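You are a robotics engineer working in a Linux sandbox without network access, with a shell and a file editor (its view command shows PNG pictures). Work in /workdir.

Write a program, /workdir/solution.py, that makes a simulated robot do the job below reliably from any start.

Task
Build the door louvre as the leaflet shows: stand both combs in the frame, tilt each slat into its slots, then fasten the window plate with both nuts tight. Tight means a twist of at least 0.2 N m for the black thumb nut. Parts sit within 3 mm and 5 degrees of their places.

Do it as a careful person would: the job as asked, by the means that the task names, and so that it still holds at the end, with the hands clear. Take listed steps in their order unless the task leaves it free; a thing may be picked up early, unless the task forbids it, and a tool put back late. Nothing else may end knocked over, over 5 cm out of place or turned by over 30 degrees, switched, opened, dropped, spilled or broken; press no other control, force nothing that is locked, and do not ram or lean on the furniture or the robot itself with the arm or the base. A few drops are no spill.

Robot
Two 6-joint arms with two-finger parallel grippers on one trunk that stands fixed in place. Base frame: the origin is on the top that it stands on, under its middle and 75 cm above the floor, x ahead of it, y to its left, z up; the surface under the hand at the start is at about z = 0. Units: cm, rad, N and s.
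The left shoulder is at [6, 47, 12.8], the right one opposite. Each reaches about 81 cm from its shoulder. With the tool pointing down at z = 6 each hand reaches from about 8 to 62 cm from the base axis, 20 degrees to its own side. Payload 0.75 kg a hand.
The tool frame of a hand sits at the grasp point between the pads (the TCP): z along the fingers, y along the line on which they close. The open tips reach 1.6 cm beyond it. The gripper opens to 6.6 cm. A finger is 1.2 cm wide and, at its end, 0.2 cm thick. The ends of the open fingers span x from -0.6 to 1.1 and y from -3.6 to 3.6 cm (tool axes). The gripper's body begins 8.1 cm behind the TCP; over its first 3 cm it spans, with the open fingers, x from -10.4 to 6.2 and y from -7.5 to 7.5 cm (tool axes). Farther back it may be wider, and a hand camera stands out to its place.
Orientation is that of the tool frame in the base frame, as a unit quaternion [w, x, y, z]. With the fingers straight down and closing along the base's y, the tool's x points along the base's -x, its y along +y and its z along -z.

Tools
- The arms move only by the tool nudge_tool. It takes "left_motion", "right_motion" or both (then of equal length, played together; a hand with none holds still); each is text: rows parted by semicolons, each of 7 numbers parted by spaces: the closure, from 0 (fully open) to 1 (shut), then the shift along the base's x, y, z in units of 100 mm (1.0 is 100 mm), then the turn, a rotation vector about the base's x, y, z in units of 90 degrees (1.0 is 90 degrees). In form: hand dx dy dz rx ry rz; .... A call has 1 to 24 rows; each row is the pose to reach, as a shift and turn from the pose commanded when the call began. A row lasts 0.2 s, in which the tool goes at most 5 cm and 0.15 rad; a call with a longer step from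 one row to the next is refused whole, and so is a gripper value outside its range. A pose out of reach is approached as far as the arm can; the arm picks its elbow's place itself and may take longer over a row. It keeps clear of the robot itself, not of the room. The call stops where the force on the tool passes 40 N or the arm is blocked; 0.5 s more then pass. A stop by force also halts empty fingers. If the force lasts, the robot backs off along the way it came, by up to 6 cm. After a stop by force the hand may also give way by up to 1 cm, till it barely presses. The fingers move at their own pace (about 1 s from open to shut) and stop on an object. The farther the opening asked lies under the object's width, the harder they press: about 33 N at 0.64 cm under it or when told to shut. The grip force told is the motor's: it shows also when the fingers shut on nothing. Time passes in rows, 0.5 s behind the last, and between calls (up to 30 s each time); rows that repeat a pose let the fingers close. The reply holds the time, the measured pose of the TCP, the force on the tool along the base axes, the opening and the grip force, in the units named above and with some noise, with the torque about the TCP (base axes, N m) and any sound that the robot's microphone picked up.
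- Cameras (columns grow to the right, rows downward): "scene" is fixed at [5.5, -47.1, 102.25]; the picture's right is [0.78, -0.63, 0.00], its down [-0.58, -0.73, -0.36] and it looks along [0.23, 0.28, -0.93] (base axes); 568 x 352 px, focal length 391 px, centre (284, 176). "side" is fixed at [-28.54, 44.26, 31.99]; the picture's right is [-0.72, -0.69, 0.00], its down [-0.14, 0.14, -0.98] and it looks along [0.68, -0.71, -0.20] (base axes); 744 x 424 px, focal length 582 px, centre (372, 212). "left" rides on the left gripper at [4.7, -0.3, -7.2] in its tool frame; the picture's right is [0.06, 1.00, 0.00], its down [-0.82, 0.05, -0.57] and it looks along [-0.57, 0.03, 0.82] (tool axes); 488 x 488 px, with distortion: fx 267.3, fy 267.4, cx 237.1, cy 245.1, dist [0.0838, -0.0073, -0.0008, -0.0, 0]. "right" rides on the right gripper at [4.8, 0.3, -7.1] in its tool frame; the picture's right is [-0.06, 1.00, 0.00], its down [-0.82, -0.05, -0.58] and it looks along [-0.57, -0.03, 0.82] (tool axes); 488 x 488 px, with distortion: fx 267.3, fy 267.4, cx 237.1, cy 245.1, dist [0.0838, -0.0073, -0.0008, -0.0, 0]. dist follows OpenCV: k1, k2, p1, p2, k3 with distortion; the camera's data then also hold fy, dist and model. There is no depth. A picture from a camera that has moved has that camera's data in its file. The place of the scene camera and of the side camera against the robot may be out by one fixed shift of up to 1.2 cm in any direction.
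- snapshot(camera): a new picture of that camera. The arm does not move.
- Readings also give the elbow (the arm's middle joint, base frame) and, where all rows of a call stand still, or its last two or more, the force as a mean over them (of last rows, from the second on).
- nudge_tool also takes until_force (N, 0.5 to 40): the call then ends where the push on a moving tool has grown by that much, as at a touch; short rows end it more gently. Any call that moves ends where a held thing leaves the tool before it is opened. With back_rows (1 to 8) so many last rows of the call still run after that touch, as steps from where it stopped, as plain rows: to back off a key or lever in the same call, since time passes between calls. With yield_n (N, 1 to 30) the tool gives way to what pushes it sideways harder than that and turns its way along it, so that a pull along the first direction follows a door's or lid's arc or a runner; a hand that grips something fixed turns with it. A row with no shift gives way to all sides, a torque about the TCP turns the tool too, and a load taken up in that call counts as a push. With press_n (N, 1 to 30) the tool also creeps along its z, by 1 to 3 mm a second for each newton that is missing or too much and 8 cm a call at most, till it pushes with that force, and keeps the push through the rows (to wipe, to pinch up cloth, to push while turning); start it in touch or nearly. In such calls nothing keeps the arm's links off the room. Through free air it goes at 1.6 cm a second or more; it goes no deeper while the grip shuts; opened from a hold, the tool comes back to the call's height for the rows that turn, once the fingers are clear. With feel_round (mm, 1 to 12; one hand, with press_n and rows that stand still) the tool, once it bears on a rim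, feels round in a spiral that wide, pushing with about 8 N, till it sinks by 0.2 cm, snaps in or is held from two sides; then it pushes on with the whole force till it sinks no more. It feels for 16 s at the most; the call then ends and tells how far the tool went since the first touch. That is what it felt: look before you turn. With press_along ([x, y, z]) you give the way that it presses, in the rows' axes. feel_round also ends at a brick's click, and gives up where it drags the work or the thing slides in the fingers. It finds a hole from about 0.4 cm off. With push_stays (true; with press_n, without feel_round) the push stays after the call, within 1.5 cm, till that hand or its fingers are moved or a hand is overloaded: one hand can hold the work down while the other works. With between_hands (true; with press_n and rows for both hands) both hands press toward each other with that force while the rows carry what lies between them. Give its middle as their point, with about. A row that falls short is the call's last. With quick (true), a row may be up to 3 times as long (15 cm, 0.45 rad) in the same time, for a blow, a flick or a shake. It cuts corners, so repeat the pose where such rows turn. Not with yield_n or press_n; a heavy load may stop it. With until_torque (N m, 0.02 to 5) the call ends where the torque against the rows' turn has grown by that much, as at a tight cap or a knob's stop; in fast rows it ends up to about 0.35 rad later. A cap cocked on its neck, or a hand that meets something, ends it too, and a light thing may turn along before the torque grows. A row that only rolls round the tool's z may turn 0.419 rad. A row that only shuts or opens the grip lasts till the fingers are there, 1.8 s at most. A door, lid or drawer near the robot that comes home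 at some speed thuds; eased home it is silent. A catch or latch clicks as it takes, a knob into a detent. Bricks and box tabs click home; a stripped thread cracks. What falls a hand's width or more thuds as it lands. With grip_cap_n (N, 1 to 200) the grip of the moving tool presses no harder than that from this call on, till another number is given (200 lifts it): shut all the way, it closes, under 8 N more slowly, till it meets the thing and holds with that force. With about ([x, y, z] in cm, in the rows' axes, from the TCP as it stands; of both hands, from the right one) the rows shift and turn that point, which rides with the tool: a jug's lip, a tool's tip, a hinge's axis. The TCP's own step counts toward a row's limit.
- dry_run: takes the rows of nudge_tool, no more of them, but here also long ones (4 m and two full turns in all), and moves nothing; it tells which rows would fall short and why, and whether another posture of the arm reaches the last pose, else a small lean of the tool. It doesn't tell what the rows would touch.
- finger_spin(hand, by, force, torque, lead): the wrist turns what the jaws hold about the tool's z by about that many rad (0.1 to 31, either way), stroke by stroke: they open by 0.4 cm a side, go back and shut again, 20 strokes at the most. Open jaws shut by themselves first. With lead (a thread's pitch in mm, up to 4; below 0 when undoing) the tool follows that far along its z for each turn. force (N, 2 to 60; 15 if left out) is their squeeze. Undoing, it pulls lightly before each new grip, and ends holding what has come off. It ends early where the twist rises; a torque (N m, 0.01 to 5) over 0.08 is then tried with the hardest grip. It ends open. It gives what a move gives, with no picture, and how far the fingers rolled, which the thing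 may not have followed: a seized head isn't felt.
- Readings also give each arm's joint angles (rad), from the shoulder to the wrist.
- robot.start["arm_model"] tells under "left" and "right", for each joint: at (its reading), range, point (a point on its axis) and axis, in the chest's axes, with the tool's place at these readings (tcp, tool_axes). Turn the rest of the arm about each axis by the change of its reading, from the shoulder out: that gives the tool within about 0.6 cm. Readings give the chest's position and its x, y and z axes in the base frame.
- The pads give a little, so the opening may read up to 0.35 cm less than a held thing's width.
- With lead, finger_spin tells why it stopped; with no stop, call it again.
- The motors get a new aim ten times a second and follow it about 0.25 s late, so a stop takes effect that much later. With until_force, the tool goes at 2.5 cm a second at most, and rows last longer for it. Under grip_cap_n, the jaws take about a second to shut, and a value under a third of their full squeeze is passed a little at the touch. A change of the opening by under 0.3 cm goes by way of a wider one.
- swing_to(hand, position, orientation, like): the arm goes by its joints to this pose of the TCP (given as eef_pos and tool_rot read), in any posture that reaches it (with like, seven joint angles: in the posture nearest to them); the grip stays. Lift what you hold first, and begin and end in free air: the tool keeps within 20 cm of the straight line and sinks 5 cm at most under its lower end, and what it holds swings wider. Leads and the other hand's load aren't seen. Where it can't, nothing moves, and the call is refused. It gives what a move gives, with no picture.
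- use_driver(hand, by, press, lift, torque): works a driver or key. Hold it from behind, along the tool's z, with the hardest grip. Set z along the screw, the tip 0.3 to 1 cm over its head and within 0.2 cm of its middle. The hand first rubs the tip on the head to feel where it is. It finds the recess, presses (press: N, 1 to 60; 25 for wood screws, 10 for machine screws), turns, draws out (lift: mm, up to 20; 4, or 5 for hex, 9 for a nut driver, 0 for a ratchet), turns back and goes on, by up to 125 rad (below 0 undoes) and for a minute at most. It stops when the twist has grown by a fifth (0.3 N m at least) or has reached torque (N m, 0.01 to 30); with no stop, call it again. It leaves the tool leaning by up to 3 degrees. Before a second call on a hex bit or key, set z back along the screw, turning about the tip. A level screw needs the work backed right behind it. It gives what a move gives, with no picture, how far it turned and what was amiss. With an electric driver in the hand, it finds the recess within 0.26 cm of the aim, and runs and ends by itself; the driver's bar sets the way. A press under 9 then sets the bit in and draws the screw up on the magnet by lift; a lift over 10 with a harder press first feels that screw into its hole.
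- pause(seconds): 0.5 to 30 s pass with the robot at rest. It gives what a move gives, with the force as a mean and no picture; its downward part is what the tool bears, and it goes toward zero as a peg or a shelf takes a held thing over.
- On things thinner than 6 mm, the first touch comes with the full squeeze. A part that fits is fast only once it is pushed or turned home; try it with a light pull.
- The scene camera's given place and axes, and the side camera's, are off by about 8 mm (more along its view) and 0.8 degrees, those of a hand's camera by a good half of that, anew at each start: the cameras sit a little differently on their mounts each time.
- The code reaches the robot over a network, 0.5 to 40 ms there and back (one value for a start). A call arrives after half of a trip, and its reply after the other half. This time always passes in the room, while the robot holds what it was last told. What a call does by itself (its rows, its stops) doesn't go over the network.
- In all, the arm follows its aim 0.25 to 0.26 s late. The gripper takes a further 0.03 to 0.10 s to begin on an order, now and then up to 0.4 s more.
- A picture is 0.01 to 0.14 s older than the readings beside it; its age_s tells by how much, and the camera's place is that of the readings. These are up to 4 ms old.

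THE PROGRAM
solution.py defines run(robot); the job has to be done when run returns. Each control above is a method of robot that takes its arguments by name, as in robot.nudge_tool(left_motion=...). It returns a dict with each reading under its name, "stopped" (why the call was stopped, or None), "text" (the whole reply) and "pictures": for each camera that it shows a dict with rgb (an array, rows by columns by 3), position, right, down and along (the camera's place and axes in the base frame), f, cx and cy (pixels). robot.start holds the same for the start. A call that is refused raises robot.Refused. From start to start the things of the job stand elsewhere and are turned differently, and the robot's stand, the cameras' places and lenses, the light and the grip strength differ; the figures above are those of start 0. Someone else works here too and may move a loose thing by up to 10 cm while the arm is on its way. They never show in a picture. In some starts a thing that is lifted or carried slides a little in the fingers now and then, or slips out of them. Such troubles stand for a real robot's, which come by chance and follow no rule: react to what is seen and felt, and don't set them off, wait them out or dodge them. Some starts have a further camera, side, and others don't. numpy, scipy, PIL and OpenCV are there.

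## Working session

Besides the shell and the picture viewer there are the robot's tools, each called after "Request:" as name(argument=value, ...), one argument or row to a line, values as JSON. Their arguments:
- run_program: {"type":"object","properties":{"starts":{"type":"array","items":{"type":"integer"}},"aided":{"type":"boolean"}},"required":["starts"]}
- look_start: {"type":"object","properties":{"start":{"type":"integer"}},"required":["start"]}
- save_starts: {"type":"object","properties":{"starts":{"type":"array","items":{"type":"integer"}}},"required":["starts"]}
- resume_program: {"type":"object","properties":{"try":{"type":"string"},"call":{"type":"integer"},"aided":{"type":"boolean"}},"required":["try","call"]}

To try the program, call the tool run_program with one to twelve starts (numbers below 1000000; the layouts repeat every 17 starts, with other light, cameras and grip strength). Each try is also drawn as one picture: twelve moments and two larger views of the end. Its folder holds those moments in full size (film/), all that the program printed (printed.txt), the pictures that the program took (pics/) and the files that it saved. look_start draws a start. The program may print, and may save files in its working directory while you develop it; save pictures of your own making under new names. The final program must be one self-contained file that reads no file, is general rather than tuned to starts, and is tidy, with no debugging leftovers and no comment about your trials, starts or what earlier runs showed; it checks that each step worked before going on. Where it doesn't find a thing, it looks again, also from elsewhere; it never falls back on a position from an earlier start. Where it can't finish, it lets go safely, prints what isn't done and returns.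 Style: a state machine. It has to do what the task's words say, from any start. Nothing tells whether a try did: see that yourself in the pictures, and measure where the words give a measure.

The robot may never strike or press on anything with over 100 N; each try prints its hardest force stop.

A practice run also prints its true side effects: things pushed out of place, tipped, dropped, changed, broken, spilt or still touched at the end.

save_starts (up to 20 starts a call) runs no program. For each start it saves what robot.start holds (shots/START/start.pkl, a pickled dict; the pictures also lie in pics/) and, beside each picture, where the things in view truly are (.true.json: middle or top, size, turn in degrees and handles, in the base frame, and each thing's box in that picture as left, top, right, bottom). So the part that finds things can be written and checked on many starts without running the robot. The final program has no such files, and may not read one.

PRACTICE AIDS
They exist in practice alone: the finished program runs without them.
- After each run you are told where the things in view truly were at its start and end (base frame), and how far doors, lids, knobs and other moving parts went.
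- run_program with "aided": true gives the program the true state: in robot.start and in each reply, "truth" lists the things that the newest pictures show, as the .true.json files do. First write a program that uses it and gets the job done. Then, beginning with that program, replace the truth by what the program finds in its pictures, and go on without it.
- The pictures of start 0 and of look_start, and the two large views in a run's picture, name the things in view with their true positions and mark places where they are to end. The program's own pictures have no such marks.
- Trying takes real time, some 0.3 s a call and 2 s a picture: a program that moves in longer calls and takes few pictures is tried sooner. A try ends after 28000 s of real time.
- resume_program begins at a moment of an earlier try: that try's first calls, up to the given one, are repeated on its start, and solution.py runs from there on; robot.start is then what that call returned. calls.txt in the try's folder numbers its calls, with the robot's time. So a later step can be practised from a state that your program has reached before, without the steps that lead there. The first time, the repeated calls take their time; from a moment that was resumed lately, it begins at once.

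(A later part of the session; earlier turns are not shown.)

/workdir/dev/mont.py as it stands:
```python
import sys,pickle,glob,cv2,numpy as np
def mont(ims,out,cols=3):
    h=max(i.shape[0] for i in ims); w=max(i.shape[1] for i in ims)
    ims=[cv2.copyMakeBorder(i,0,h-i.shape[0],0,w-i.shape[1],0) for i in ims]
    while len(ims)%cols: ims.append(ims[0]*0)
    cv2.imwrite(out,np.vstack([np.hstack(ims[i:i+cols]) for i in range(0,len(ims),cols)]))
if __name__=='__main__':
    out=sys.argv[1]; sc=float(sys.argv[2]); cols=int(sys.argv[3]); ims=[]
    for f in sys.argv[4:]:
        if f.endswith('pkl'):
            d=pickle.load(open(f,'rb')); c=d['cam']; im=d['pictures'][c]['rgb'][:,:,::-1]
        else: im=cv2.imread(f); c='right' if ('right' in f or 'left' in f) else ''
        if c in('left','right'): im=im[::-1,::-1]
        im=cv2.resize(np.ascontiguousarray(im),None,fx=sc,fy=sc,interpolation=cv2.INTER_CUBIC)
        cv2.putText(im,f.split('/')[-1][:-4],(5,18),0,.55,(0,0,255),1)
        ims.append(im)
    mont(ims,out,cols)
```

```bash
cd /workdir; cat src/40_bench.py src/50_grips.py src/20_vision.py
```

```text
# ---------------------------------------------------------------------------------------------
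# What lies where
# ---------------------------------------------------------------------------------------------

class Part:
    """A thing on the bench. Grip is its pose in the tool that holds it, seat that in the frame once fitted."""

    def __init__(self, shape, place=None):
        self.shape, self.place = shape, place
        self.holder, self.grip, self.seat, self.on_rest = None, None, None, place is not None

    @property
    def pose(self):
        return self.holder.pose @ self.grip if self.holder else self.place

    @pose.setter
    def pose(self, pose):
        self.place, self.grip = pose, inv(self.holder.pose) @ pose if self.holder else None

    def give_to(self, arm):
        pose = self.pose
        if self.holder:
            self.holder.load = None
        if arm:
            arm.load = self
        self.holder, self.on_rest = arm, False
        self.pose = pose


def kit_parts(board):
    rests = ([(BOARD, shift()), (FRAME, FRAME_REST), (PLATE, PLATE_REST)]
             + [(COMB, rest) for rest in COMB_RESTS] + [(SLAT, rest) for rest in SLAT_RESTS])
    return [Part(shape, board @ rest) for shape, rest in rests]


def find_board(view):
    """The kitting board's pose in a fixed camera's picture, from its green and the blue combs; or None."""
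    cell, into = 0.5, inv(view.told)
    ground = np.stack(np.meshgrid(np.arange(-10, 90, cell), np.arange(-90, 70, cell), [2.0]), -1)[:, :, 0]
    points = carry(into, ground)
    green, blue = ((view.at(mask, view.project(points)) & view.shows(points)).astype(np.float32)
                   for mask in (view.is_green, view.is_blue))
    patch = np.stack(np.meshgrid(*[np.arange(-45, 45.1, cell)] * 2, [0.0]), -1)[:, :, 0]

    def covers(pose, half):
        return (np.abs(carry(inv(pose), patch)[..., :2]) < half).all(-1).astype(np.float32)

    guesses = []
    for yaw in range(0, 360, 3):
        combs = sum(covers(rz(yaw) @ rest, np.add(COMB_HALF, 0.5)) for rest in COMB_RESTS)
        score = (cv2.filter2D(green, -1, covers(rz(yaw), BOARD_HALF), borderType=cv2.BORDER_CONSTANT)
                 + cv2.filter2D(blue, -1, 3 * combs, borderType=cv2.BORDER_CONSTANT))
        guesses.append((score.max(), yaw, *ground.reshape(-1, 3)[score.argmax(), :2]))
    _, yaw, x, y = max(guesses)
    board = into @ shift(x, y) @ rz(yaw)
    for cov, tries in ((spread(1.2, (0.8, 0.8, 2)), 400), (spread(0.3, 0.4), 20)):
        fit = view.fit([(part.shape, part.pose) for part in kit_parts(board)], board, cov, tries=tries)
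        board = fit.pose
    board = view.told @ board
    return shift(*board[:2, 3]) @ turn(EZ * np.arctan2(board[1, 0], board[0, 0])) if fit.good(0.45, 400) else None


class Bench:
    """The parts, and the looks that keep them and the arms' calibration up to date."""

    def __init__(self, robot, body):
        self.robot, self.body, self.parts = robot, body, []

    def lay_out(self, board):
        self.parts = kit_parts(board) + [Part(NUT), Part(NUT)]
        self.board, self.frame = self.parts[:2]
        self.frame.seat = shift()

    def picture(self, camera):
        return View(self.robot.snapshot(camera=camera)["pictures"][camera])

    def known(self, *besides):
        return [part for part in self.parts if part.pose is not None and part not in besides]

    def terrain(self, *besides, spare=1.5):
        bodies = [(part.shape, part.pose) for part in self.known(*besides) if not part.holder]
        return Terrain(bodies + [(LEAFLET, self.board.pose)], spare)

    @staticmethod
    def bodies(view, parts):
        return [(part.shape, inv(view.camera) @ part.pose) for part in parts]

    def learn_mount(self, arm, view):
        """Finds the camera's place on the hand from where the fingers show."""
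        calibration = arm.calibration
        mount = calibration.mount()
        fit = view.fit([(finger_edges(arm.width), inv(mount))], np.eye(4), spread(0.4, 0.35), tries=120)
        if fit.good(0.85):
            calibration.learn(calibration.mount, mount @ inv(fit.pose), fit.cov + spread(0.05, 0.1))
        return fit.good(0.85)

    def look(self, arm, view=None):
        """Takes a picture with the hand's camera and calibrates the arm on the parts that lie still."""
        view = view or self.picture(arm.side)
        view.camera = arm.camera
        for hand in self.body.arms:
            block_fingers(view, inv(hand.pose) @ view.camera, hand.width)
        model = arm.calibration.camera_model(arm.joints)
        doubt = arm.calibration.doubt(model)
        still = [part for part in self.parts if part.on_rest or part.seat is not None]
        tries = int(np.clip(200 * np.sqrt(np.trace(doubt[:3, :3])), 20, 600))
        fit = view.fit(self.bodies(view, still), np.eye(4), doubt + spread(0.12, 0.25),
                       self.bodies(view, self.known(*still)), tries)
        view.calibrated = fit.good(0.6, 120)
        if view.calibrated:
            arm.calibration.learn(model, view.camera @ inv(fit.pose), fit.cov + spread(0.025, 0.05))
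            view.camera = arm.camera
        return view

    def measure(self, view, part, cov, guess=None, tries=40):
        """Fits one part near a guess, with this covariance in its own frame; the fit's pose is in the world."""
        pose = inv(view.camera) @ (part.pose if guess is None else guess)
        fit = view.fit([(part.shape, pose)], pose, cov, self.bodies(view, self.known(part)), tries)
        fit.pose = view.camera @ fit.pose
        return fit

    def update(self, view, part, cov, share=0.7, points=25):
        """Moves the part to where the picture shows it; tells whether it does."""
        fit = self.measure(view, part, cov, tries=120)
        if fit.good(share, points):
            part.pose = fit.pose
        return fit.good(share, points)

    def follow_frame(self, view):
        """The frame has a little play in its stops; moves it, with all that is in it, to where it shows."""
        parts = [part for part in self.parts if part.seat is not None]
        rest = inv(view.camera) @ self.board.pose @ FRAME_REST
        fit = view.fit([(part.shape, rest @ part.seat) for part in parts], rest,
                       spread((0.1, 0.1, 0.05), (0.1, 0.1, 0.3)), self.bodies(view, self.known(*parts)), 20)
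        for part in parts if fit.good(0.6, 60) else ():
            part.pose = view.camera @ fit.pose @ part.seat
        return view


# ---------------------------------------------------------------------------------------------
# Grips: poses of the tool in a part's frame
# ---------------------------------------------------------------------------------------------

def edge_grip(at, depth=0.0, lean=0.0):
    """From the part's +z side, closing across its y, with the fingertips this far past its middle plane."""
    return shift(at) @ ry(lean) @ shift(z=-depth) @ DOWN @ shift(*-TIP)


def pinch(at, height, lean):
    """From the part's +y side, closing on its faces."""
    return shift(at, height) @ rz(lean) @ axes(-EX, -EZ, -EY) @ shift(*-TIP)


def wheel_grip(depth=0.0, lean=0.0):
    """Across a nut's wheel, whose middle then lies on the tool's axis."""
    return ry(lean) @ shift(z=TIP[2] - depth) @ DOWN


class Blade:
    """How a comb or a slat is handled.

    It is picked by its edges, held on edge by the left hand and pinched by the right one, which
    slides it down its own y into its seat. The grips hold for any of its flips. Leeway is how far
    the pinch may be off along y, entry how far from its seat the blade first meets the frame or
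    the combs.
    """

    def __init__(self, thickness, picks, hold, pinched, leeway, entry):
        self.thickness, self.picks, self.hold, self.held = thickness, picks, hold, rx(180) @ edge_grip(hold, 1.0)
        self.pinched, self.leeway, self.entry = pinched, leeway, entry


BLADES = {COMB: Blade(0.3, (0.05, -2.1, -4.25), 4.35, pinch(0, 0.2, 0), (-0.85, 0.85), 4.4),
          SLAT: Blade(0.2, (-1.0, -3.0), 3.0, pinch(-1.7, 0.95, 15), (-0.55, 0.35), 3.7)}
BAR_GRIP = shift(0, np.mean(BAR)) @ edge_grip(-0.4)
FLIPS = {COMB: HALF_TURNS[:2], SLAT: HALF_TURNS, PLATE: HALF_TURNS}
WIDTHS = {COMB: 2 * COMB_HALF[1], SLAT: 2 * SLAT_HALF[1], PLATE: BAR[1] - BAR[0], NUT: 2 * NUT_RADIUS}
DEPTHS = {COMB: 1.0, SLAT: 1.0, PLATE: 0.5, NUT: 0.65}


def pick_grips(shape, side):
    """The grips with which a hand may pick a part up, as (cost, grip with the fingertips at its middle)."""
    leans = (0, 12, -12, 24, -24)
    if shape is NUT:
        return [(abs(lean) / 15 + 3 * (side == "left"), rz(yaw) @ wheel_grip(0, lean))
                for yaw in range(0, 360, 15) for lean in range(-180, 180, 10)]
    if shape is PLATE:
        return [(0, flip @ BAR_GRIP) for flip in FLIPS[shape] if side == "right"]
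    if side == "left":
        return [(abs(lean) / 60, flip @ rx(180) @ edge_grip(BLADES[shape].hold, 0, lean))
                for flip in FLIPS[shape] for lean in leans]
    return [(0.5 + abs(lean) / 60 + 0.1 * rank, flip @ edge_grip(at, 0, lean))
            for flip in FLIPS[shape] for rank, at in enumerate(BLADES[shape].picks) for lean in leans]


def near_seat(shape):
    """The ways a part can sit in its seat or short of it, as (offset, covariance)."""
    if shape in BLADES:
        return [(shift(y=out), spread((0.1, 0.4, 0.05), (1, 1, 1 + out))) for out in range(4)]
    if shape is NUT:
        return [(shift(z=out), spread((0.05, 0.05, 0.3), (1, 1, 0.01))) for out in (0, 0.7)]
    perched = [shift(z=0.65) @ ry(3), shift(z=0.65) @ ry(-3), shift(z=1.3)]
    return [(shift(), spread(0.1, 0.5))] + [(offset, spread((0.3, 0.3, 0.2), (3, 1, 2))) for offset in perched]

# ---------------------------------------------------------------------------------------------
# Fitting shapes to pictures
# ---------------------------------------------------------------------------------------------

class View:
    """A picture with its lens, and its camera's pose as told and as known. Bodies are (shape, pose in the camera)."""

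    BINS = 8

    def __init__(self, picture):
        self.rgb = np.asarray(picture["rgb"], np.float32)[..., :3]
        self.size = np.array(self.rgb.shape[1::-1])
        self.told = axes(picture["right"], picture["down"], picture["along"], picture["position"])
        self.focal = np.array([picture["f"], picture.get("fy", picture["f"])], float)
        self.centre = np.array([picture["cx"], picture["cy"]], float)
        self.dist = np.array(picture.get("dist", np.zeros(5)), float)
        self.soft = cv2.GaussianBlur(self.rgb, (0, 0), 0.7)
        self.light = float(np.percentile(self.soft[::4, ::4, 1], 85)) / 170
        self.blocked = np.zeros(self.rgb.shape[:2], np.uint8)
        red, green, blue = np.log(cv2.GaussianBlur(self.rgb, (0, 0), 1.0) + 8).transpose(2, 0, 1)
        self.is_blue = (blue - green > 0.2) & (blue - red > 0.42)
        self.is_green = (green - red > 0.16) & (green - blue > 0.07)
        grey, warmth = self.soft.mean(2) / self.light, red - blue
        colder = np.percentile(warmth[grey > np.percentile(grey, 70)], 70) - warmth
        self.is_black = ((grey < 50) | ((grey < 100) & (colder > 0.05))) & (np.abs(colder) < 0.28)
        self.camera, self.calibrated, self.nearest = self.told, False, {}

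    def project(self, points):
        depth = np.maximum(points[..., 2], 0.05)
        x, y = points[..., 0] / depth, points[..., 1] / depth
        k1, k2, p1, p2, k3 = self.dist
        r = np.minimum(x * x + y * y, 4.0)
        grow = 1 + r * (k1 + r * (k2 + r * k3))
        return np.stack([x * grow + 2 * p1 * x * y + p2 * (r + 2 * x * x),
                         y * grow + p1 * (r + 2 * y * y) + 2 * p2 * x * y], -1) * self.focal + self.centre

    def rays(self, pixels):
        lens = np.array([[self.focal[0], 0, self.centre[0]], [0, self.focal[1], self.centre[1]], [0, 0, 1]])
        flat = cv2.undistortPoints(np.array(pixels, float).reshape(-1, 1, 2), lens, self.dist)
        return np.c_[flat.reshape(-1, 2), np.ones(len(flat))]

    def at(self, image, pixels):
        index = np.clip(np.round(pixels).astype(int), 0, self.size - 1)
        return image[index[..., 1], index[..., 0]]

    def shows(self, points, margin=3):
        """Which points fall in the picture, clear of the hand's own fingers."""
        pixels = self.project(points)
        inside = ((pixels >= margin) & (pixels < self.size - margin)).all(-1) & (points[..., 2] > 1)
        return inside & (self.at(self.blocked, pixels) == 0)

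    def hidden(self, points, bodies):
        hidden = np.zeros(len(points), bool)
        for shape, pose in bodies:
            into = inv(pose)
            hidden |= shape.hides(into[:3, 3], carry(into, points))
        return hidden

    def outline(self, bodies, screens=()):
        """The bodies' visible edges: points, directions, deviations in pixels and body numbers."""
        rows = []
        for number, (shape, pose) in enumerate(bodies):
            points = carry(pose, shape.table[:, :3])
            table = shape.table[self.shows(points)]
            points = carry(pose, table[:, :3])
            along, face, other, twin = (table[:, i:i + 3] @ pose[:3, :3].T for i in (3, 6, 9, 12))
            sight = unit(points)
            front, beside = (sight * face).sum(1) < 1e-6, (sight * other).sum(1) < 0
            keep = (front != beside) | (front & (table[:, 15] > 0))
            keep &= np.abs((sight * along).sum(1)) < 0.97
            normal = unit(np.cross(sight, along))
            width = np.abs((twin * normal).sum(1)) * self.focal[0] / points[:, 2] * beside
            keep &= front | (width > 2.5) | ~twin.any(1)
            sigma = 0.5 + np.where(width < 3.5, 0.6 * width, 0.5)
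            rows.append(np.c_[points, along, sigma, np.full(len(sigma), number),
                              np.full(len(sigma), shape.blue)][keep])
        rows = np.vstack(rows)
        return rows[~self.hidden(rows[:, :3], list(bodies) + list(screens))]

    def linearise(self, rows, pivot):
        """Pixels, edge normals and how the pixels move with a twist in the pivot's frame."""
        points = rows[:, :3]
        pixels = self.project(points)
        slope = np.stack([(self.project(points + 1e-3 * e) - pixels) * 1e3 for e in np.eye(3)], -1)
        along = unit(np.einsum("nij,nj->ni", slope, rows[:, 3:6]))
        slope = slope @ pivot[:3, :3]
        lever = carry(inv(pivot), points)
        motion = np.concatenate([slope, np.cross(lever[:, None], slope)], -1)
        return pixels, np.c_[-along[:, 1], along[:, 0]], motion

    def nearest_edges(self, blue):
        """For each edge direction and pixel, the nearest edge pixel of that direction."""
        if blue not in self.nearest:
            logs = np.log(cv2.GaussianBlur(self.rgb, (0, 0), 1.0) + 30 * self.light)
            gx, gy = (cv2.Sobel(logs, cv2.CV_32F, *order) * 125 for order in ((1, 0), (0, 1)))
            found = cv2.Canny(gx.astype(np.int16), gy.astype(np.int16), 25, 50, L2gradient=True) > 0
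            near_blue = cv2.dilate(self.is_blue.astype(np.uint8), np.ones((5, 5), np.uint8)) > 0
            found &= (self.blocked == 0) & (near_blue | (not blue))
            angle = 0.5 * np.arctan2((2 * gx * gy).sum(2), (gx * gx - gy * gy).sum(2))
            maps = []
            for k in range(self.BINS):
                edges = found & (np.abs(np.sin(angle - k * np.pi / self.BINS)) < 0.36)
                edges[0, 0] = True
                label = cv2.distanceTransformWithLabels((~edges).astype(np.uint8), cv2.DIST_L2, 3,
                                                        labelType=cv2.DIST_LABEL_PIXEL)[1]
                maps.append(np.argwhere(edges)[:, ::-1].astype(np.int16)[label - 1])
            self.nearest[blue] = np.array(maps)
        return self.nearest[blue]

    def search(self, rows, pivot, cov, tries):
        """Pulls many guesses onto the nearest edges and gives the best distinct twists."""
        rng = np.random.default_rng(0)
        rows = rows[rng.permutation(len(rows))[:260]]
        pixels, normal, motion = self.linearise(rows, pivot)
        across = np.einsum("ni,nij->nj", normal, motion)
        bins = np.round(np.arctan2(normal[:, 1], normal[:, 0]) * self.BINS / np.pi).astype(int) % self.BINS
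        kinds = [(self.nearest_edges(blue), rows[:, 8] == blue) for blue in (False, True)
                 if (rows[:, 8] == blue).any()]
        guess = rng.standard_normal((tries, 6)) @ np.linalg.cholesky(cov).T * 1.2
        guess[0] = 0
        prior = np.linalg.inv(cov)
        for reach in (14, 10, 7, 5, 4, 3, 2.5, 2, 2):
            now = pixels + np.einsum("nij,tj->tni", motion, guess)
            index = np.clip(np.round(now).astype(int), 0, self.size - 1)
            miss = np.zeros_like(now)
            for maps, mine in kinds:
                miss[:, mine] = maps[bins[mine], index[:, mine, 1], index[:, mine, 0]] - now[:, mine]
            near = 1 / (1 + (miss ** 2).sum(2) / reach ** 2) ** 2
            weight = near / (4 * reach ** 2)
            normal_eq = (weight[:, :, None] * across).transpose(0, 2, 1) @ across + prior
            pull = (weight * (miss * normal).sum(2)) @ across - guess @ prior
            guess = guess + np.linalg.solve(normal_eq, pull[..., None])[..., 0]
        score = near.mean(1) - 0.004 * ((guess @ prior) * guess).sum(1)
        best = []
        for i in np.argsort(-score):
            if len(best) == 3 or score[i] < score.max() - 0.12:
                break
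            if all(np.abs(across @ (guess[i] - other)).max() > 4 for other in best):
                best.append(guess[i])
        return best

    def edge_offsets(self, pixels, normal, reach):
        """How far along each normal the nearest clear edge lies; NaN where there is none."""
        steps = np.arange(-reach - 1.5, reach + 1.6, 0.5)
        profile = 0
        for side in (-1.0, 0.0, 1.0):
            grid = (pixels + side * normal[:, ::-1] * (1, -1))[:, None] + steps[:, None] * normal[:, None]
            grid = grid.astype(np.float32)
            profile = profile + cv2.remap(self.soft, grid[..., 0], grid[..., 1], cv2.INTER_LINEAR,
                                          borderMode=cv2.BORDER_REPLICATE) / 3
        slope = np.linalg.norm(profile[:, 4:] - profile[:, :-4], axis=2)
        contrast = slope / (profile[:, 2:-2].mean(2) + 40 * self.light)
        left, mid, right = slope[:, :-2], slope[:, 1:-1], slope[:, 2:]
        peak = (mid >= left) & (mid > right) & (contrast[:, 1:-1] > 0.09)
        offset = steps[3:-3] + 0.25 * (left - right) / np.minimum(left - 2 * mid + right, -1e-6)
        merit = np.where(peak, np.sqrt(np.minimum(contrast[:, 1:-1], 0.6)) / (1 + (offset / reach) ** 2 * 3), 0)
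        pick = np.arange(len(pixels)), merit.argmax(1)
        return np.where(merit[pick] > 0, offset[pick], np.nan)

    def refine(self, bodies, screens, pivot, cov, six):
        """Sub-pixel fit from a close guess."""
        prior = np.linalg.inv(cov)
        fit = Fit(pivot, len(bodies))
        for stage, reach in enumerate((4, 3, 2, 2)):
            change = pivot @ twist(six) @ inv(pivot)
            if stage % 2 == 0:
                rows = self.outline([(shape, change @ pose) for shape, pose in bodies], screens)
                if len(rows) < 12:
                    return fit
                back = inv(change)
                points, along = carry(back, rows[:, :3]), rows[:, 3:6] @ back[:3, :3].T
            rows[:, :3], rows[:, 3:6] = carry(change, points), along @ change[:3, :3].T
            pixels, normal, motion = self.linearise(rows, pivot @ shift(*six[:3]))
            across = np.einsum("ni,nij->nj", normal, motion)
            offset = self.edge_offsets(pixels, normal, reach)
            seen, offset, step = ~np.isnan(offset), np.nan_to_num(offset), np.zeros(6)
            for _ in range(4):
                miss = (offset - across @ step) / (rows[:, 6] * reach * 0.6)
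                weight = seen / (1 + miss ** 2) ** 2 / rows[:, 6] ** 2 / 4
                information = (across * weight[:, None]).T @ across
                step = np.linalg.solve(information + prior, across.T @ (weight * offset) - prior @ six)
            six = untwist(moved(twist(six), step))
        good = seen & (np.abs(offset - across @ step) < 0.5 + rows[:, 6])
        owner = rows[:, 7].astype(int)
        fit.pose = pivot @ twist(six)
        fit.visible = np.bincount(owner, minlength=len(bodies))
        fit.matched = np.bincount(owner, good, minlength=len(bodies))
        fit.share, fit.surprise = good.mean(), float(six @ prior @ six)
        fit.cov = np.linalg.inv(information + prior)
        return fit

    def fit(self, bodies, pivot, cov, screens=(), tries=60):
        """Moves the bodies as one, by a twist of this covariance in the pivot's frame, onto the edges."""
        rows = self.outline(bodies, screens)
        if len(rows) < 12:
            return Fit(pivot, len(bodies))
        guesses = self.search(rows, pivot, cov, tries) if tries else [np.zeros(6)]
        fits = [self.refine(bodies, screens, pivot, cov, six) for six in guesses]
        return max(fits, key=lambda fit: fit.matched.sum() / max(fit.visible.sum(), 0.7 * len(rows))
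                   - 0.003 * fit.surprise)


class Fit:
    """The outcome of a fit: the pivot's new pose, and how many edge points agree with it."""

    def __init__(self, pose, bodies):
        self.pose, self.cov = pose, np.eye(6)
        self.visible, self.matched = np.zeros(bodies), np.zeros(bodies)
        self.share, self.surprise = 0.0, 0.0

    def good(self, share=0.55, points=30):
        return self.share >= share and self.matched.sum() >= points
```

```bash
cd /workdir; cat src/30_arm.py
```

```text
# ---------------------------------------------------------------------------------------------
# The arms
# ---------------------------------------------------------------------------------------------

class Trouble(Exception):
    """A step did not work. The message says how; the remedy is the state to go on with, if there is a special one."""

    def __init__(self, message, remedy=None):
        super().__init__(message)
        self.remedy = remedy


def crowding(points):
    """How far ahead these points have to move to keep clear of the robot's mast and the arms' bases."""
    lack = 0
    for x, y, radius, height in ((0, 0, 8, 99), (6, 47, 12, 22), (6, -47, 12, 22)):
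        depth = np.sqrt(np.maximum(radius ** 2 - (points[..., 1] - y) ** 2, 0))
        inside = (depth > 0) & (points[..., 2] < height)
        lack = np.maximum(lack, (inside * (x + depth - points[..., 0])).max(-1))
    return lack


class Linkage:
    """An arm as its readings describe it. Joints: waist, shoulder, elbow, forearm, wrist, roll."""

    AXES = (EZ, EY, EY, EZ, EY, EZ)
    USED = [0, 1, 3, 4, 5, 6]

    def __init__(self, start, side):
        model = start["arm_model"][side]
        at, point, self.range = (np.array(model[key])[self.USED] for key in ("at", "point", "range"))
        way = np.sign(model["axis"][0][2])
        self.sense = np.array([way, 1, 1, way, 1, way])
        self.shoulder = point[1] + EZ * start["chest position"][2]
        self.upper = (point[2] - point[1]) @ (turn(EZ * way * at[0]) @ turn(EY * at[1]))[:3, :3]
        self.fore = np.linalg.norm(point[4] - point[2])
        self.hand = np.linalg.norm(model["tcp"] - point[4])
        self.links = [shift(*self.shoulder), shift(), shift(*self.upper), shift(z=self.fore), shift(), shift()]

    def frames(self, joints):
        frames, pose = [], np.eye(4)
        for link, axis, angle in zip(self.links, self.AXES, joints):
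            pose = pose @ link @ turn(axis * angle)
            frames.append(pose)
        return frames + [pose @ shift(z=self.hand)]

    def forward(self, joints):
        return self.frames(joints)[-1]

    def backward(self, pose):
        x, y, z = pose[:3, 3] - self.hand * pose[:3, 2] - self.shoulder
        upper, tilt = np.linalg.norm(self.upper), np.arctan2(self.upper[0], self.upper[2])
        bend = np.arccos(np.clip((x * x + y * y + z * z - upper ** 2 - self.fore ** 2)
                                 / (2 * upper * self.fore), -1, 1))
        line = np.arctan2(np.hypot(x, y), z) - np.arctan2(self.fore * np.sin(bend), upper + self.fore * np.cos(bend))
        waist = np.arctan2(y, x)
        wrist = (turn(EZ * waist) @ turn(EY * (line + bend))).T @ pose
        return np.array([waist, line - tilt, bend + tilt, np.arctan2(wrist[1, 2], wrist[0, 2]),
                         np.arccos(np.clip(wrist[2, 2], -1, 1)), np.arctan2(wrist[2, 1], -wrist[2, 0])])

    def margin(self, joints):
        """How far the joints are from their stops, a stretched elbow and a straight wrist."""
        low, high = self.range.T
        return min((joints - low).min(), (high - joints).min(), joints[2] - 0.5, joints[4] - 0.3)

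    def weights(self, joints):
        """About what the arm's own weight loads each joint with, in N m."""
        frames = self.frames(joints)
        elbow, wrist, tool = (frames[i][:3, 3] for i in (2, 4, 6))
        masses = [(0.8, (self.shoulder + elbow) / 2, 1), (0.7, (elbow + wrist) / 2, 2), (0.9, (wrist + tool) / 2, 5)]
        loads = np.zeros(6)
        for j, (frame, axis) in enumerate(zip(frames, self.AXES)):
            x, y, _ = sum(mass * (place - frame[:3, 3]) for mass, place, last in masses if last >= j)
            loads[j] = 0.098 * (frame[:3, :3] @ axis) @ (-y, x, 0)
        return loads


class Calibration:
    """A Kalman filter for what the readings miss: joint zeros, sag, the arm's place, the camera's mount."""

    ZEROS, SAG, PLACE, MOUNT = slice(0, 6), slice(6, 12), slice(12, 18), slice(18, 24)
    PIVOT = shift(35, -15, 0)

    def __init__(self, linkage, mount):
        self.linkage, self.nominal_mount = linkage, mount
        self.state = np.zeros(24)
        self.cov = np.diag(np.r_[0.01, 0.012, 0.012, 0.03, 0.03, 0.06, 0, 0.001, 0.003, 0.006, 0.006, 0,
                                 1.6, 1.6, 0.4, 0.01, 0.01, 0.015, 0.4, 0.4, 0.4, 0.007, 0.007, 0.007] ** 2)

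    def place(self, state):
        return self.PIVOT @ twist(state[self.PLACE]) @ inv(self.PIVOT)

    def mount(self, state=None):
        return self.nominal_mount @ twist((self.state if state is None else state)[self.MOUNT])

    def tool(self, joints, state=None, loads=None):
        state = self.state if state is None else state
        loads = self.linkage.weights(joints) if loads is None else loads
        return self.place(state) @ self.linkage.forward(joints + state[self.ZEROS] + state[self.SAG] * loads)

    def joints(self, tool):
        true = self.linkage.backward(inv(self.place(self.state)) @ tool)
        return true - self.state[self.ZEROS] - self.state[self.SAG] * self.linkage.weights(true)

    def camera_model(self, joints):
        loads = self.linkage.weights(joints)
        return lambda state: self.tool(joints, state, loads) @ self.mount(state)

    @staticmethod
    def slopes(model, state):
        into = inv(model(state))
        changes = np.array([into @ model(state + 1e-5 * step) for step in np.eye(len(state))])
        return np.c_[changes[:, :3, 3], changes[:, 2, 1], changes[:, 0, 2], changes[:, 1, 0]].T / 1e-5

    def doubt(self, model):
        """The covariance of the pose that the model gives, in that pose's frame."""
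        slopes = self.slopes(model, self.state)
        return slopes @ self.cov @ slopes.T

    def learn(self, model, seen, noise):
        state = self.state
        for _ in range(2):
            slopes = self.slopes(model, state)
            gain = self.cov @ slopes.T @ np.linalg.inv(slopes @ self.cov @ slopes.T + noise)
            state = self.state + gain @ (untwist(inv(model(state)) @ seen) + slopes @ (state - self.state))
        self.state, self.cov = state, self.cov - gain @ slopes @ self.cov


class Friction:
    """A Kalman filter for how far each joint's command has to lead it, moving up or down."""

    def __init__(self):
        self.state = np.r_[np.zeros(7), np.full(4, -0.003), 0, 0.005, 0.012, 0.009, 0.0035, 0.0035, 0.005]
        self.cov = np.diag(np.repeat([0.004, 0.002, 0.002], 6) ** 2)

    @staticmethod
    def terms(loads, way):
        return np.c_[np.eye(6), np.diag(loads), np.diag(way)]

    def lead(self, loads, way):
        return self.terms(loads, way) @ self.state

    def way(self, loads, lead):
        """Where each joint stands in its dead band, from -1 to 1."""
        return np.clip((lead - self.lead(loads, np.zeros(6))) / np.maximum(self.state[12:], 0.002), -1, 1)

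    def learn(self, loads, way, lead, travel, noise):
        self.cov[:6, :6] += np.eye(6) * (0.0007 + 0.002 * min(travel, 1.0)) ** 2
        pushed = np.abs(way) == 1
        terms = self.terms(loads, way)[pushed]
        gain = self.cov @ terms.T @ np.linalg.inv(terms @ self.cov @ terms.T + noise[np.ix_(pushed, pushed)])
        self.state = self.state + gain @ (lead[pushed] - terms @ self.state)
        self.cov = self.cov - gain @ terms @ self.cov


class Arm:
    """One arm. Its poses are true ones, in the kit's world; load is the part that it holds."""

    OPEN, ROLL_FRICTION = 6.6, 0.04
    DEAD = np.array([0.001, 0.001, 0.001, 0.003, 0.002, 0.004])

    def __init__(self, start, side):
        self.side, self.linkage, self.friction, self.load = side, Linkage(start, side), Friction(), None
        self.read(start)
        self.command, self.opening, self.aim, self.adrift = self.told, self.OPEN, self.joints, True
        self.calibration = Calibration(self.linkage, inv(self.told) @ View(start["pictures"][side]).told)

    def read(self, reply):
        w, x, y, z = reply[self.side + "_tool_rot"]
        self.told = shift(*reply[self.side + "_eef_pos"]) @ turn(Rotation.from_quat([x, y, z, w]).as_rotvec())
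        self.joints = self.linkage.backward(self.told)
        self.width = reply[self.side + "_gripper_width"]
        self.torque = -self.told[:3, 2] @ reply[self.side + "_ft_torque"] - self.ROLL_FRICTION

    @property
    def pose(self):
        return self.calibration.tool(self.joints)

    @property
    def camera(self):
        return self.pose @ self.calibration.mount()

    def margin(self, *poses):
        return min(self.linkage.margin(self.calibration.joints(pose)) for pose in poses)

    def miss(self, pose):
        """How far the fingertips are from where this pose would put them."""
        return carry(self.pose, TIP) - carry(pose, TIP)

    def points(self):
        """Points on the hand and its load, in the tool's frame."""
        load = [carry(self.load.grip, self.load.shape.table[::12, :3])] if self.load else []
        return np.vstack([hand_points(self.width), *load])

    def path(self):
        return Path(self)

    def lose_command(self):
        """After a stop, or a call that moves the arm by itself, its command is only known roughly."""
        self.command, self.aim, self.adrift = self.told, self.joints, True

    def commands(self, path):
        """The poses to command so that the joints, in spite of their friction, follow the path."""
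        way = self.friction.way(self.linkage.weights(self.joints), self.linkage.backward(self.command) - self.joints)
        anchor, pushed, rows = self.joints, np.zeros(6), []
        for joints, opening in path:
            moving = np.abs(joints - anchor) > np.where((joints - anchor) * pushed > 0, 0, self.DEAD)
            way = np.where(moving, np.sign(joints - anchor), way)
            anchor, pushed = np.where(moving, joints, anchor), np.where(moving, way, pushed)
            lead = self.friction.lead(self.linkage.weights(anchor), way)
            rows.append((self.linkage.forward(anchor + lead), opening, pushed, joints))
        return rows

    def learn_friction(self, pushed, travel):
        """The tool's aim scatters in its turn about the TCP, which is no friction and is weighed less."""
        turns = np.array([self.linkage.backward(self.told @ turn(0.004 * axis)) - self.joints for axis in np.eye(3)])
        lead = self.linkage.backward(self.command) - self.joints
        self.friction.learn(self.linkage.weights(self.joints), pushed, lead, travel,
                            turns.T @ turns + np.eye(6) * 0.0012 ** 2)


class Path(list):
    """An arm's rows of (joints, opening), built up from where it was last aimed."""

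    def __init__(self, arm):
        super().__init__()
        self.arm, self.joints, self.opening = arm, arm.aim, arm.opening

    @property
    def end(self):
        return self.arm.calibration.tool(self.joints)

    def add(self, joints):
        self.joints = joints
        self.append((joints, self.opening))
        return self

    def to(self, pose):
        return self.add(self.arm.calibration.joints(pose))

    def swing(self, pose, terrain):
        """Goes there by the joints, easing in and out, and farther ahead or higher where something is in the way."""
        calibration, parts, points = self.arm.calibration, np.linspace(0, 1, 21), self.arm.points()
        change = calibration.joints(pose) - self.joints
        poses = [calibration.tool(self.joints + change * part) for part in parts]
        tents = np.minimum(parts / parts[1:-1, None], (1 - parts) / (1 - parts[1:-1, None]))
        for way, need in ((EX, crowding), (EZ, lambda cloud: 2.0 - terrain.clearance(cloud))):
            lack = np.maximum(need(np.array([carry(p, points) for p in poses])), 0)
            lack = np.maximum(lack - lack[0] * (1 - parts) ** 4 - lack[-1] * parts ** 4, 0)
            bulge = (lack[1:-1, None] * np.sin(tents * np.pi / 2)).max(0)
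            poses = [shift(*way * size) @ p for size, p in zip(bulge, poses)]
        steps = np.linalg.norm(np.array([gap(a, b) for a, b in zip(poses, poses[1:])]).reshape(-1, 2, 3), axis=2)
        rows = np.r_[0, np.cumsum((steps / (4.3, 0.138)).max(1) + 1e-6)]
        speeds = np.r_[0.5, np.ones(max(int(np.ceil(rows[-1])) - 1, 0)), 0.5]
        joints = np.array([calibration.joints(p) for p in poses])
        for row in np.cumsum(speeds) / speeds.sum() * rows[-1]:
            self.add(np.array([np.interp(row, rows, angles) for angles in joints.T]))
        return self

    def line(self, pose, step=1.5):
        """Goes there straight, by rows of this length."""
        start = self.end
        six = gap(start, pose)
        count = int(np.ceil(max(np.linalg.norm(six[:3]) / step, np.linalg.norm(six[3:]) / 0.13, 0.01) - 0.005))
        for part in np.arange(1, count + 1) / count:
            self.to(moved(start, six * part))
        return self

    def by(self, vector, step=1.5):
        return self.line(shift(*vector) @ self.end, step)

    def back(self, distance, step=1.5):
        return self.line(self.end @ shift(z=-distance), step)

    def wait(self, rows=1):
        for _ in range(rows):
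            self.add(self.joints)
        return self

    def fingers(self, opening):
        """Sets the opening from the next row on."""
        self.opening = min(opening, self.arm.OPEN)
        return self


class Body:
    """Both arms: plays their paths and keeps track of what was commanded."""

    def __init__(self, robot):
        self.robot = robot
        self.left, self.right = self.arms = [Arm(robot.start, side) for side in ("left", "right")]

    def other(self, arm):
        return self.left if arm is self.right else self.right

    def take(self, reply):
        for arm in self.arms:
            arm.read(reply)
        return reply

    def anchor(self, arm):
        """Gives the arm a known command again."""
        joints = arm.joints + arm.friction.lead(arm.linkage.weights(arm.joints), np.zeros(6))
        command = arm.linkage.forward(joints)
        x, y, z, w = Rotation.from_matrix(command[:3, :3]).as_quat()
        try:
            self.take(self.robot.swing_to(hand=arm.side, position=command[:3, 3].tolist(), orientation=[w, x, y, z],
                                          like=np.insert(joints * arm.linkage.sense, 2, 0.0).tolist()))
        except self.robot.Refused:
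            return
        arm.command, arm.aim, arm.adrift = command, arm.joints, False

    def play(self, *paths, **options):
        """Plays the paths together; gives the joints' last ways, or None if the robot stopped."""
        rows = {path.arm: self.within_limits(path.arm, path.arm.commands(path)) for path in paths if path}
        count = max(map(len, rows.values()), default=0)
        for first in range(0, count, 24):
            chunks = {arm: [mine[min(i, len(mine) - 1)] for i in range(first, min(first + 24, count))]
                      for arm, mine in rows.items()}
            motions = {arm.side + "_motion": self.motion(arm, chunk) for arm, chunk in chunks.items()}
            reply = self.take(self.robot.nudge_tool(**motions, **options))
            stopped = reply["stopped"] or "out of reach" in reply["text"]
            for arm, chunk in chunks.items():
                arm.command, arm.opening, _, arm.aim = chunk[-1]
                if stopped:
                    arm.lose_command()
            if stopped:
                return None
        return {arm: mine[-1][2] for arm, mine in rows.items()}

    def move(self, *paths):
        """Plays paths through free air."""
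        for path in paths:
            if path.arm.adrift:
                self.anchor(path.arm)
        before = {arm: arm.joints for arm in self.arms}
        ways = self.play(*self.staggered(*paths) if len(paths) == 2 else paths)
        if ways is None:
            raise Trouble("a move was stopped")
        for arm, pushed in ways.items():
            if np.linalg.norm(arm.miss(arm.calibration.tool(arm.aim))) > 2.0:
                arm.lose_command()
                raise Trouble("the %s hand fell short" % arm.side)
            arm.learn_friction(pushed, np.abs(arm.joints - before[arm]).max())

    def push(self, path, **options):
        """Plays a path that may meet something; gives how far the fingertips are from its end."""
        self.play(path, **options)
        path.arm.aim = path.arm.joints
        return path.arm.miss(path.end)

    def approach(self, path, pose, way, within):
        """Comes to the pose along the way, and once more while the fingertips are not within reach of it."""
        for _ in range(3):
            self.move(path.line(shift(*-way) @ pose).line(pose, 0.5))
            if np.linalg.norm(path.arm.miss(pose)) < within:
                break
            path = path.arm.path()

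    def grip(self, arm, opening):
        """Moves the fingers alone and waits for them."""
        arm.opening = min(opening, arm.OPEN)
        motion = self.motion(arm, [(arm.command, arm.opening)])
        if self.take(self.robot.nudge_tool(**{arm.side + "_motion": motion}))["stopped"]:
            arm.lose_command()
        arm.aim = arm.joints

    def roll(self, arm, to, **options):
        """Turns the wrist's last joint alone to this angle; tells whether the robot stopped it on the way."""
        angle = to - arm.linkage.backward(arm.command)[5]
        angles = np.linspace(0, angle, int(abs(angle) / 0.41) + 2)[1:]
        rows = [(arm.command @ turn(EZ * angle), arm.opening) for angle in angles]
        reply = self.take(self.robot.nudge_tool(**{arm.side + "_motion": self.motion(arm, rows)}, **options))
        arm.command, arm.aim = rows[-1][0], arm.joints
        if reply["stopped"]:
            arm.lose_command()
        return bool(reply["stopped"])

    @staticmethod
    def staggered(first, second):
        """Lets one of two paths wait as long as it takes for the hands to keep apart."""
        clouds = [[carry(path.arm.calibration.tool(joints), path.arm.points())
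                   for joints in [path.arm.aim] + [row[0] for row in path]] for path in (first, second)]
        apart = np.array([[cdist(a, b).min() for b in clouds[1]] for a in clouds[0]])
        time = np.arange(len(first) + len(second) + 1)

        def merit(delay):
            rows = np.clip(time + min(delay, 0), 0, len(first)), np.clip(time - max(delay, 0), 0, len(second))
            duration = max(len(first) - min(delay, 0), len(second) + max(delay, 0))
            return np.minimum(apart[rows], 5).min() - 0.01 * duration

        delay = max(range(-len(second), len(first) + 1), key=merit)
        late = second if delay > 0 else first
        late[:0] = [(late.arm.aim, late.arm.opening)] * abs(delay)
        return first, second

    @staticmethod
    def within_limits(arm, rows):
        """Splits the rows that are longer than the robot takes."""
        out, last = [], arm.command
        for pose, *rest in rows:
            six = gap(last, pose)
            count = int(max(np.linalg.norm(six[:3]) / 4.9, np.linalg.norm(six[3:]) / 0.148)) + 1
            out += [(moved(last, six * (i + 1) / count), *rest) for i in range(count)]
            last = pose
        return out

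    @staticmethod
    def motion(arm, rows):
        """The rows as nudge_tool takes them, with turns that run on past half a circle."""
        lines, last = [], np.zeros(3)
        for pose, opening, *_ in rows:
            step, spin = gap(arm.command, pose).reshape(2, 3)
            last = min(spin, spin - 2 * np.pi * unit(spin), key=lambda option: np.linalg.norm(option - last))
            lines.append(" ".join("%.6f" % value for value in (1 - opening / arm.OPEN, *step / 10, *last / (90 * DEG))))
        return ";".join(lines)
```

```bash
cd /workdir; sed -n 292,340p src/60_job.py; cat dev/lib.py; ls runs | tail -30; ls shots | head -50; nproc
```

```text
        if self.rounds > 3:
            raise Trouble("the part keeps lying the wrong way")
        return self.search

    # States: combs and slats ---------------------------------------------------------------

    def stations(self, flip, grips):
        """Where to hold the blade on edge for the hands to have these grips; after a setback, before a new backdrop."""
        terrain, wish = self.bench.terrain(spare=0.5), (0, 12, -12, -24)[self.setbacks % 4]
        for x, y, z, yaw in itertools.product((24, 27, 30), (-15, -12, -9), (13.5, 15.5), (0, -12, 12, -24, 24)):
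            pose = shift(x, y, z) @ rz(yaw) @ rx(90)
            tools = [(arm, pose @ grip) for arm, grip in grips]
            margin = min(arm.margin(tool, tool @ shift(z=-6)) for arm, tool in tools)
            room = min(terrain.clearance(carry(tool, hand_points(5))) for _, tool in tools)
            yield (-min(margin, 0.3) - 0.2 * min(room, 1.0) + 0.002 * abs(yaw - wish)
                   + 0.004 * np.linalg.norm(pose[:3, 3] - (27, -12, 13.5)), pose @ inv(flip))

    def meet(self, taker, flip, grip, width, *later):
        """Holds the blade out to the other hand, which stops short of this grip."""
        part, giver = self.part, self.part.holder
        place, = self.best(self.stations(flip, [(giver, inv(part.grip @ flip)), (taker, grip), *later]), "")
        self.body.move(self.swing(giver.path(), place @ inv(part.grip)),
                       self.swing(taker.path().fingers(width + 1.8), place @ flip @ grip @ shift(z=-6.5)))

    def sight_twice(self, own, other):
        """Measures the held blade in its own hand's picture and in the other hand's, starting with either."""
        part, outcomes = self.part, []
        into = adjoint(inv(part.grip) @ shift(*TIP))
        sliding = into @ spread((0.5, 0.12, 0.4), (3, 7, 2)) @ into.T
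        for first, second in ((own, other), (other, own)):
            lead = self.bench.measure(first, part, sliding, tries=120)
            follow = self.bench.measure(second, part, lead.cov + spread((0.15, 0.12, 0.22), 0.8), lead.pose, 120)
            outcomes.append((lead, follow) if first is own else (follow, lead))
        mine, theirs = max(outcomes, key=lambda fits: fits[0].share + fits[1].share + 0.1 * (fits is outcomes[0]))
        if not (theirs.good(0.75) or mine.good(0.55, 20)):
            raise Trouble("the part does not show in the fingers")
        part.pose = theirs.pose if theirs.good(0.75) else mine.pose

    def pass_on(self, taker, flip, grip, width, *later):
        """The other hand takes the held blade with this grip."""
        part, giver = self.part, self.part.holder
        self.meet(taker, flip, grip, width, *later)
        self.sight_twice(self.bench.look(giver), self.bench.look(taker))
        pose = part.pose @ flip @ grip
        self.body.approach(taker.path().line(pose @ shift(z=-3), 2.0), pose, pose[:3, 2], 0.25)
        self.squeeze(taker, width, pose)
        self.body.grip(giver, giver.width + 1.7)
        self.body.move(giver.path().back(2.5, 1.25).fingers(giver.OPEN).back(3 if giver is self.left else 6, 2.0))

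import glob,pickle,time,sys,os
open('/tmp/all.py','w').write(''.join(open(_f).read() for _f in sorted(glob.glob('/workdir/src/*.py')))); exec(compile(open('/tmp/all.py').read(),'/tmp/all.py','exec'))
np.set_printoptions(linewidth=200,suppress=True,precision=2)
from mont import mont
def load(f):
    d=pickle.load(open(f,'rb')); return View(d['pictures'][d['cam']])
def draw(v,bodies,screens=(),sc=2,flip=True,text=None,im=None):
    if im is None:
        im=cv2.resize(np.clip(v.rgb[:,:,::-1],0,255).astype(np.uint8),None,fx=sc,fy=sc,interpolation=cv2.INTER_CUBIC)
        cs,_=cv2.findContours(cv2.resize(v.blocked,None,fx=sc,fy=sc,interpolation=cv2.INTER_NEAREST),cv2.RETR_LIST,cv2.CHAIN_APPROX_NONE)
        cv2.drawContours(im,cs,-1,(200,0,200),1)
    rows=v.outline(bodies,screens) if bodies else []
    if len(rows):
        px,n,_=v.linearise(rows,np.eye(4)); off=v.edge_offsets(px,n,2)
        for p,o,r in zip(px,off,rows):
            c=(0,255,0) if abs(o)<.5+r[6] else (0,0,255)
            cv2.circle(im,tuple(np.round(((p+.5)*sc-.5)*8).astype(int)),8,c,-1,cv2.LINE_AA,3)
    if flip: im=np.ascontiguousarray(im[::-1,::-1])
    if text: cv2.putText(im,text,(5,18),0,.55,(0,255,255),1)
    return im
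018_start20
018_start21
019_start30
019_start31
019_start32
019_start33
019_start34
019_start35
019_start36
019_start37
019_start38
019_start39
019_start40
019_start41
020_start22
020_start24
020_start25
020_start30
021_start51
021_start52
021_start54
021_start55
021_start57
021_start60
021_start61
021_start62
021_start63
021_start65
021_start66
021_start67
0
1
10
11
12
13
14
15
16
2
3
4
5
6
7
8
9
2
```

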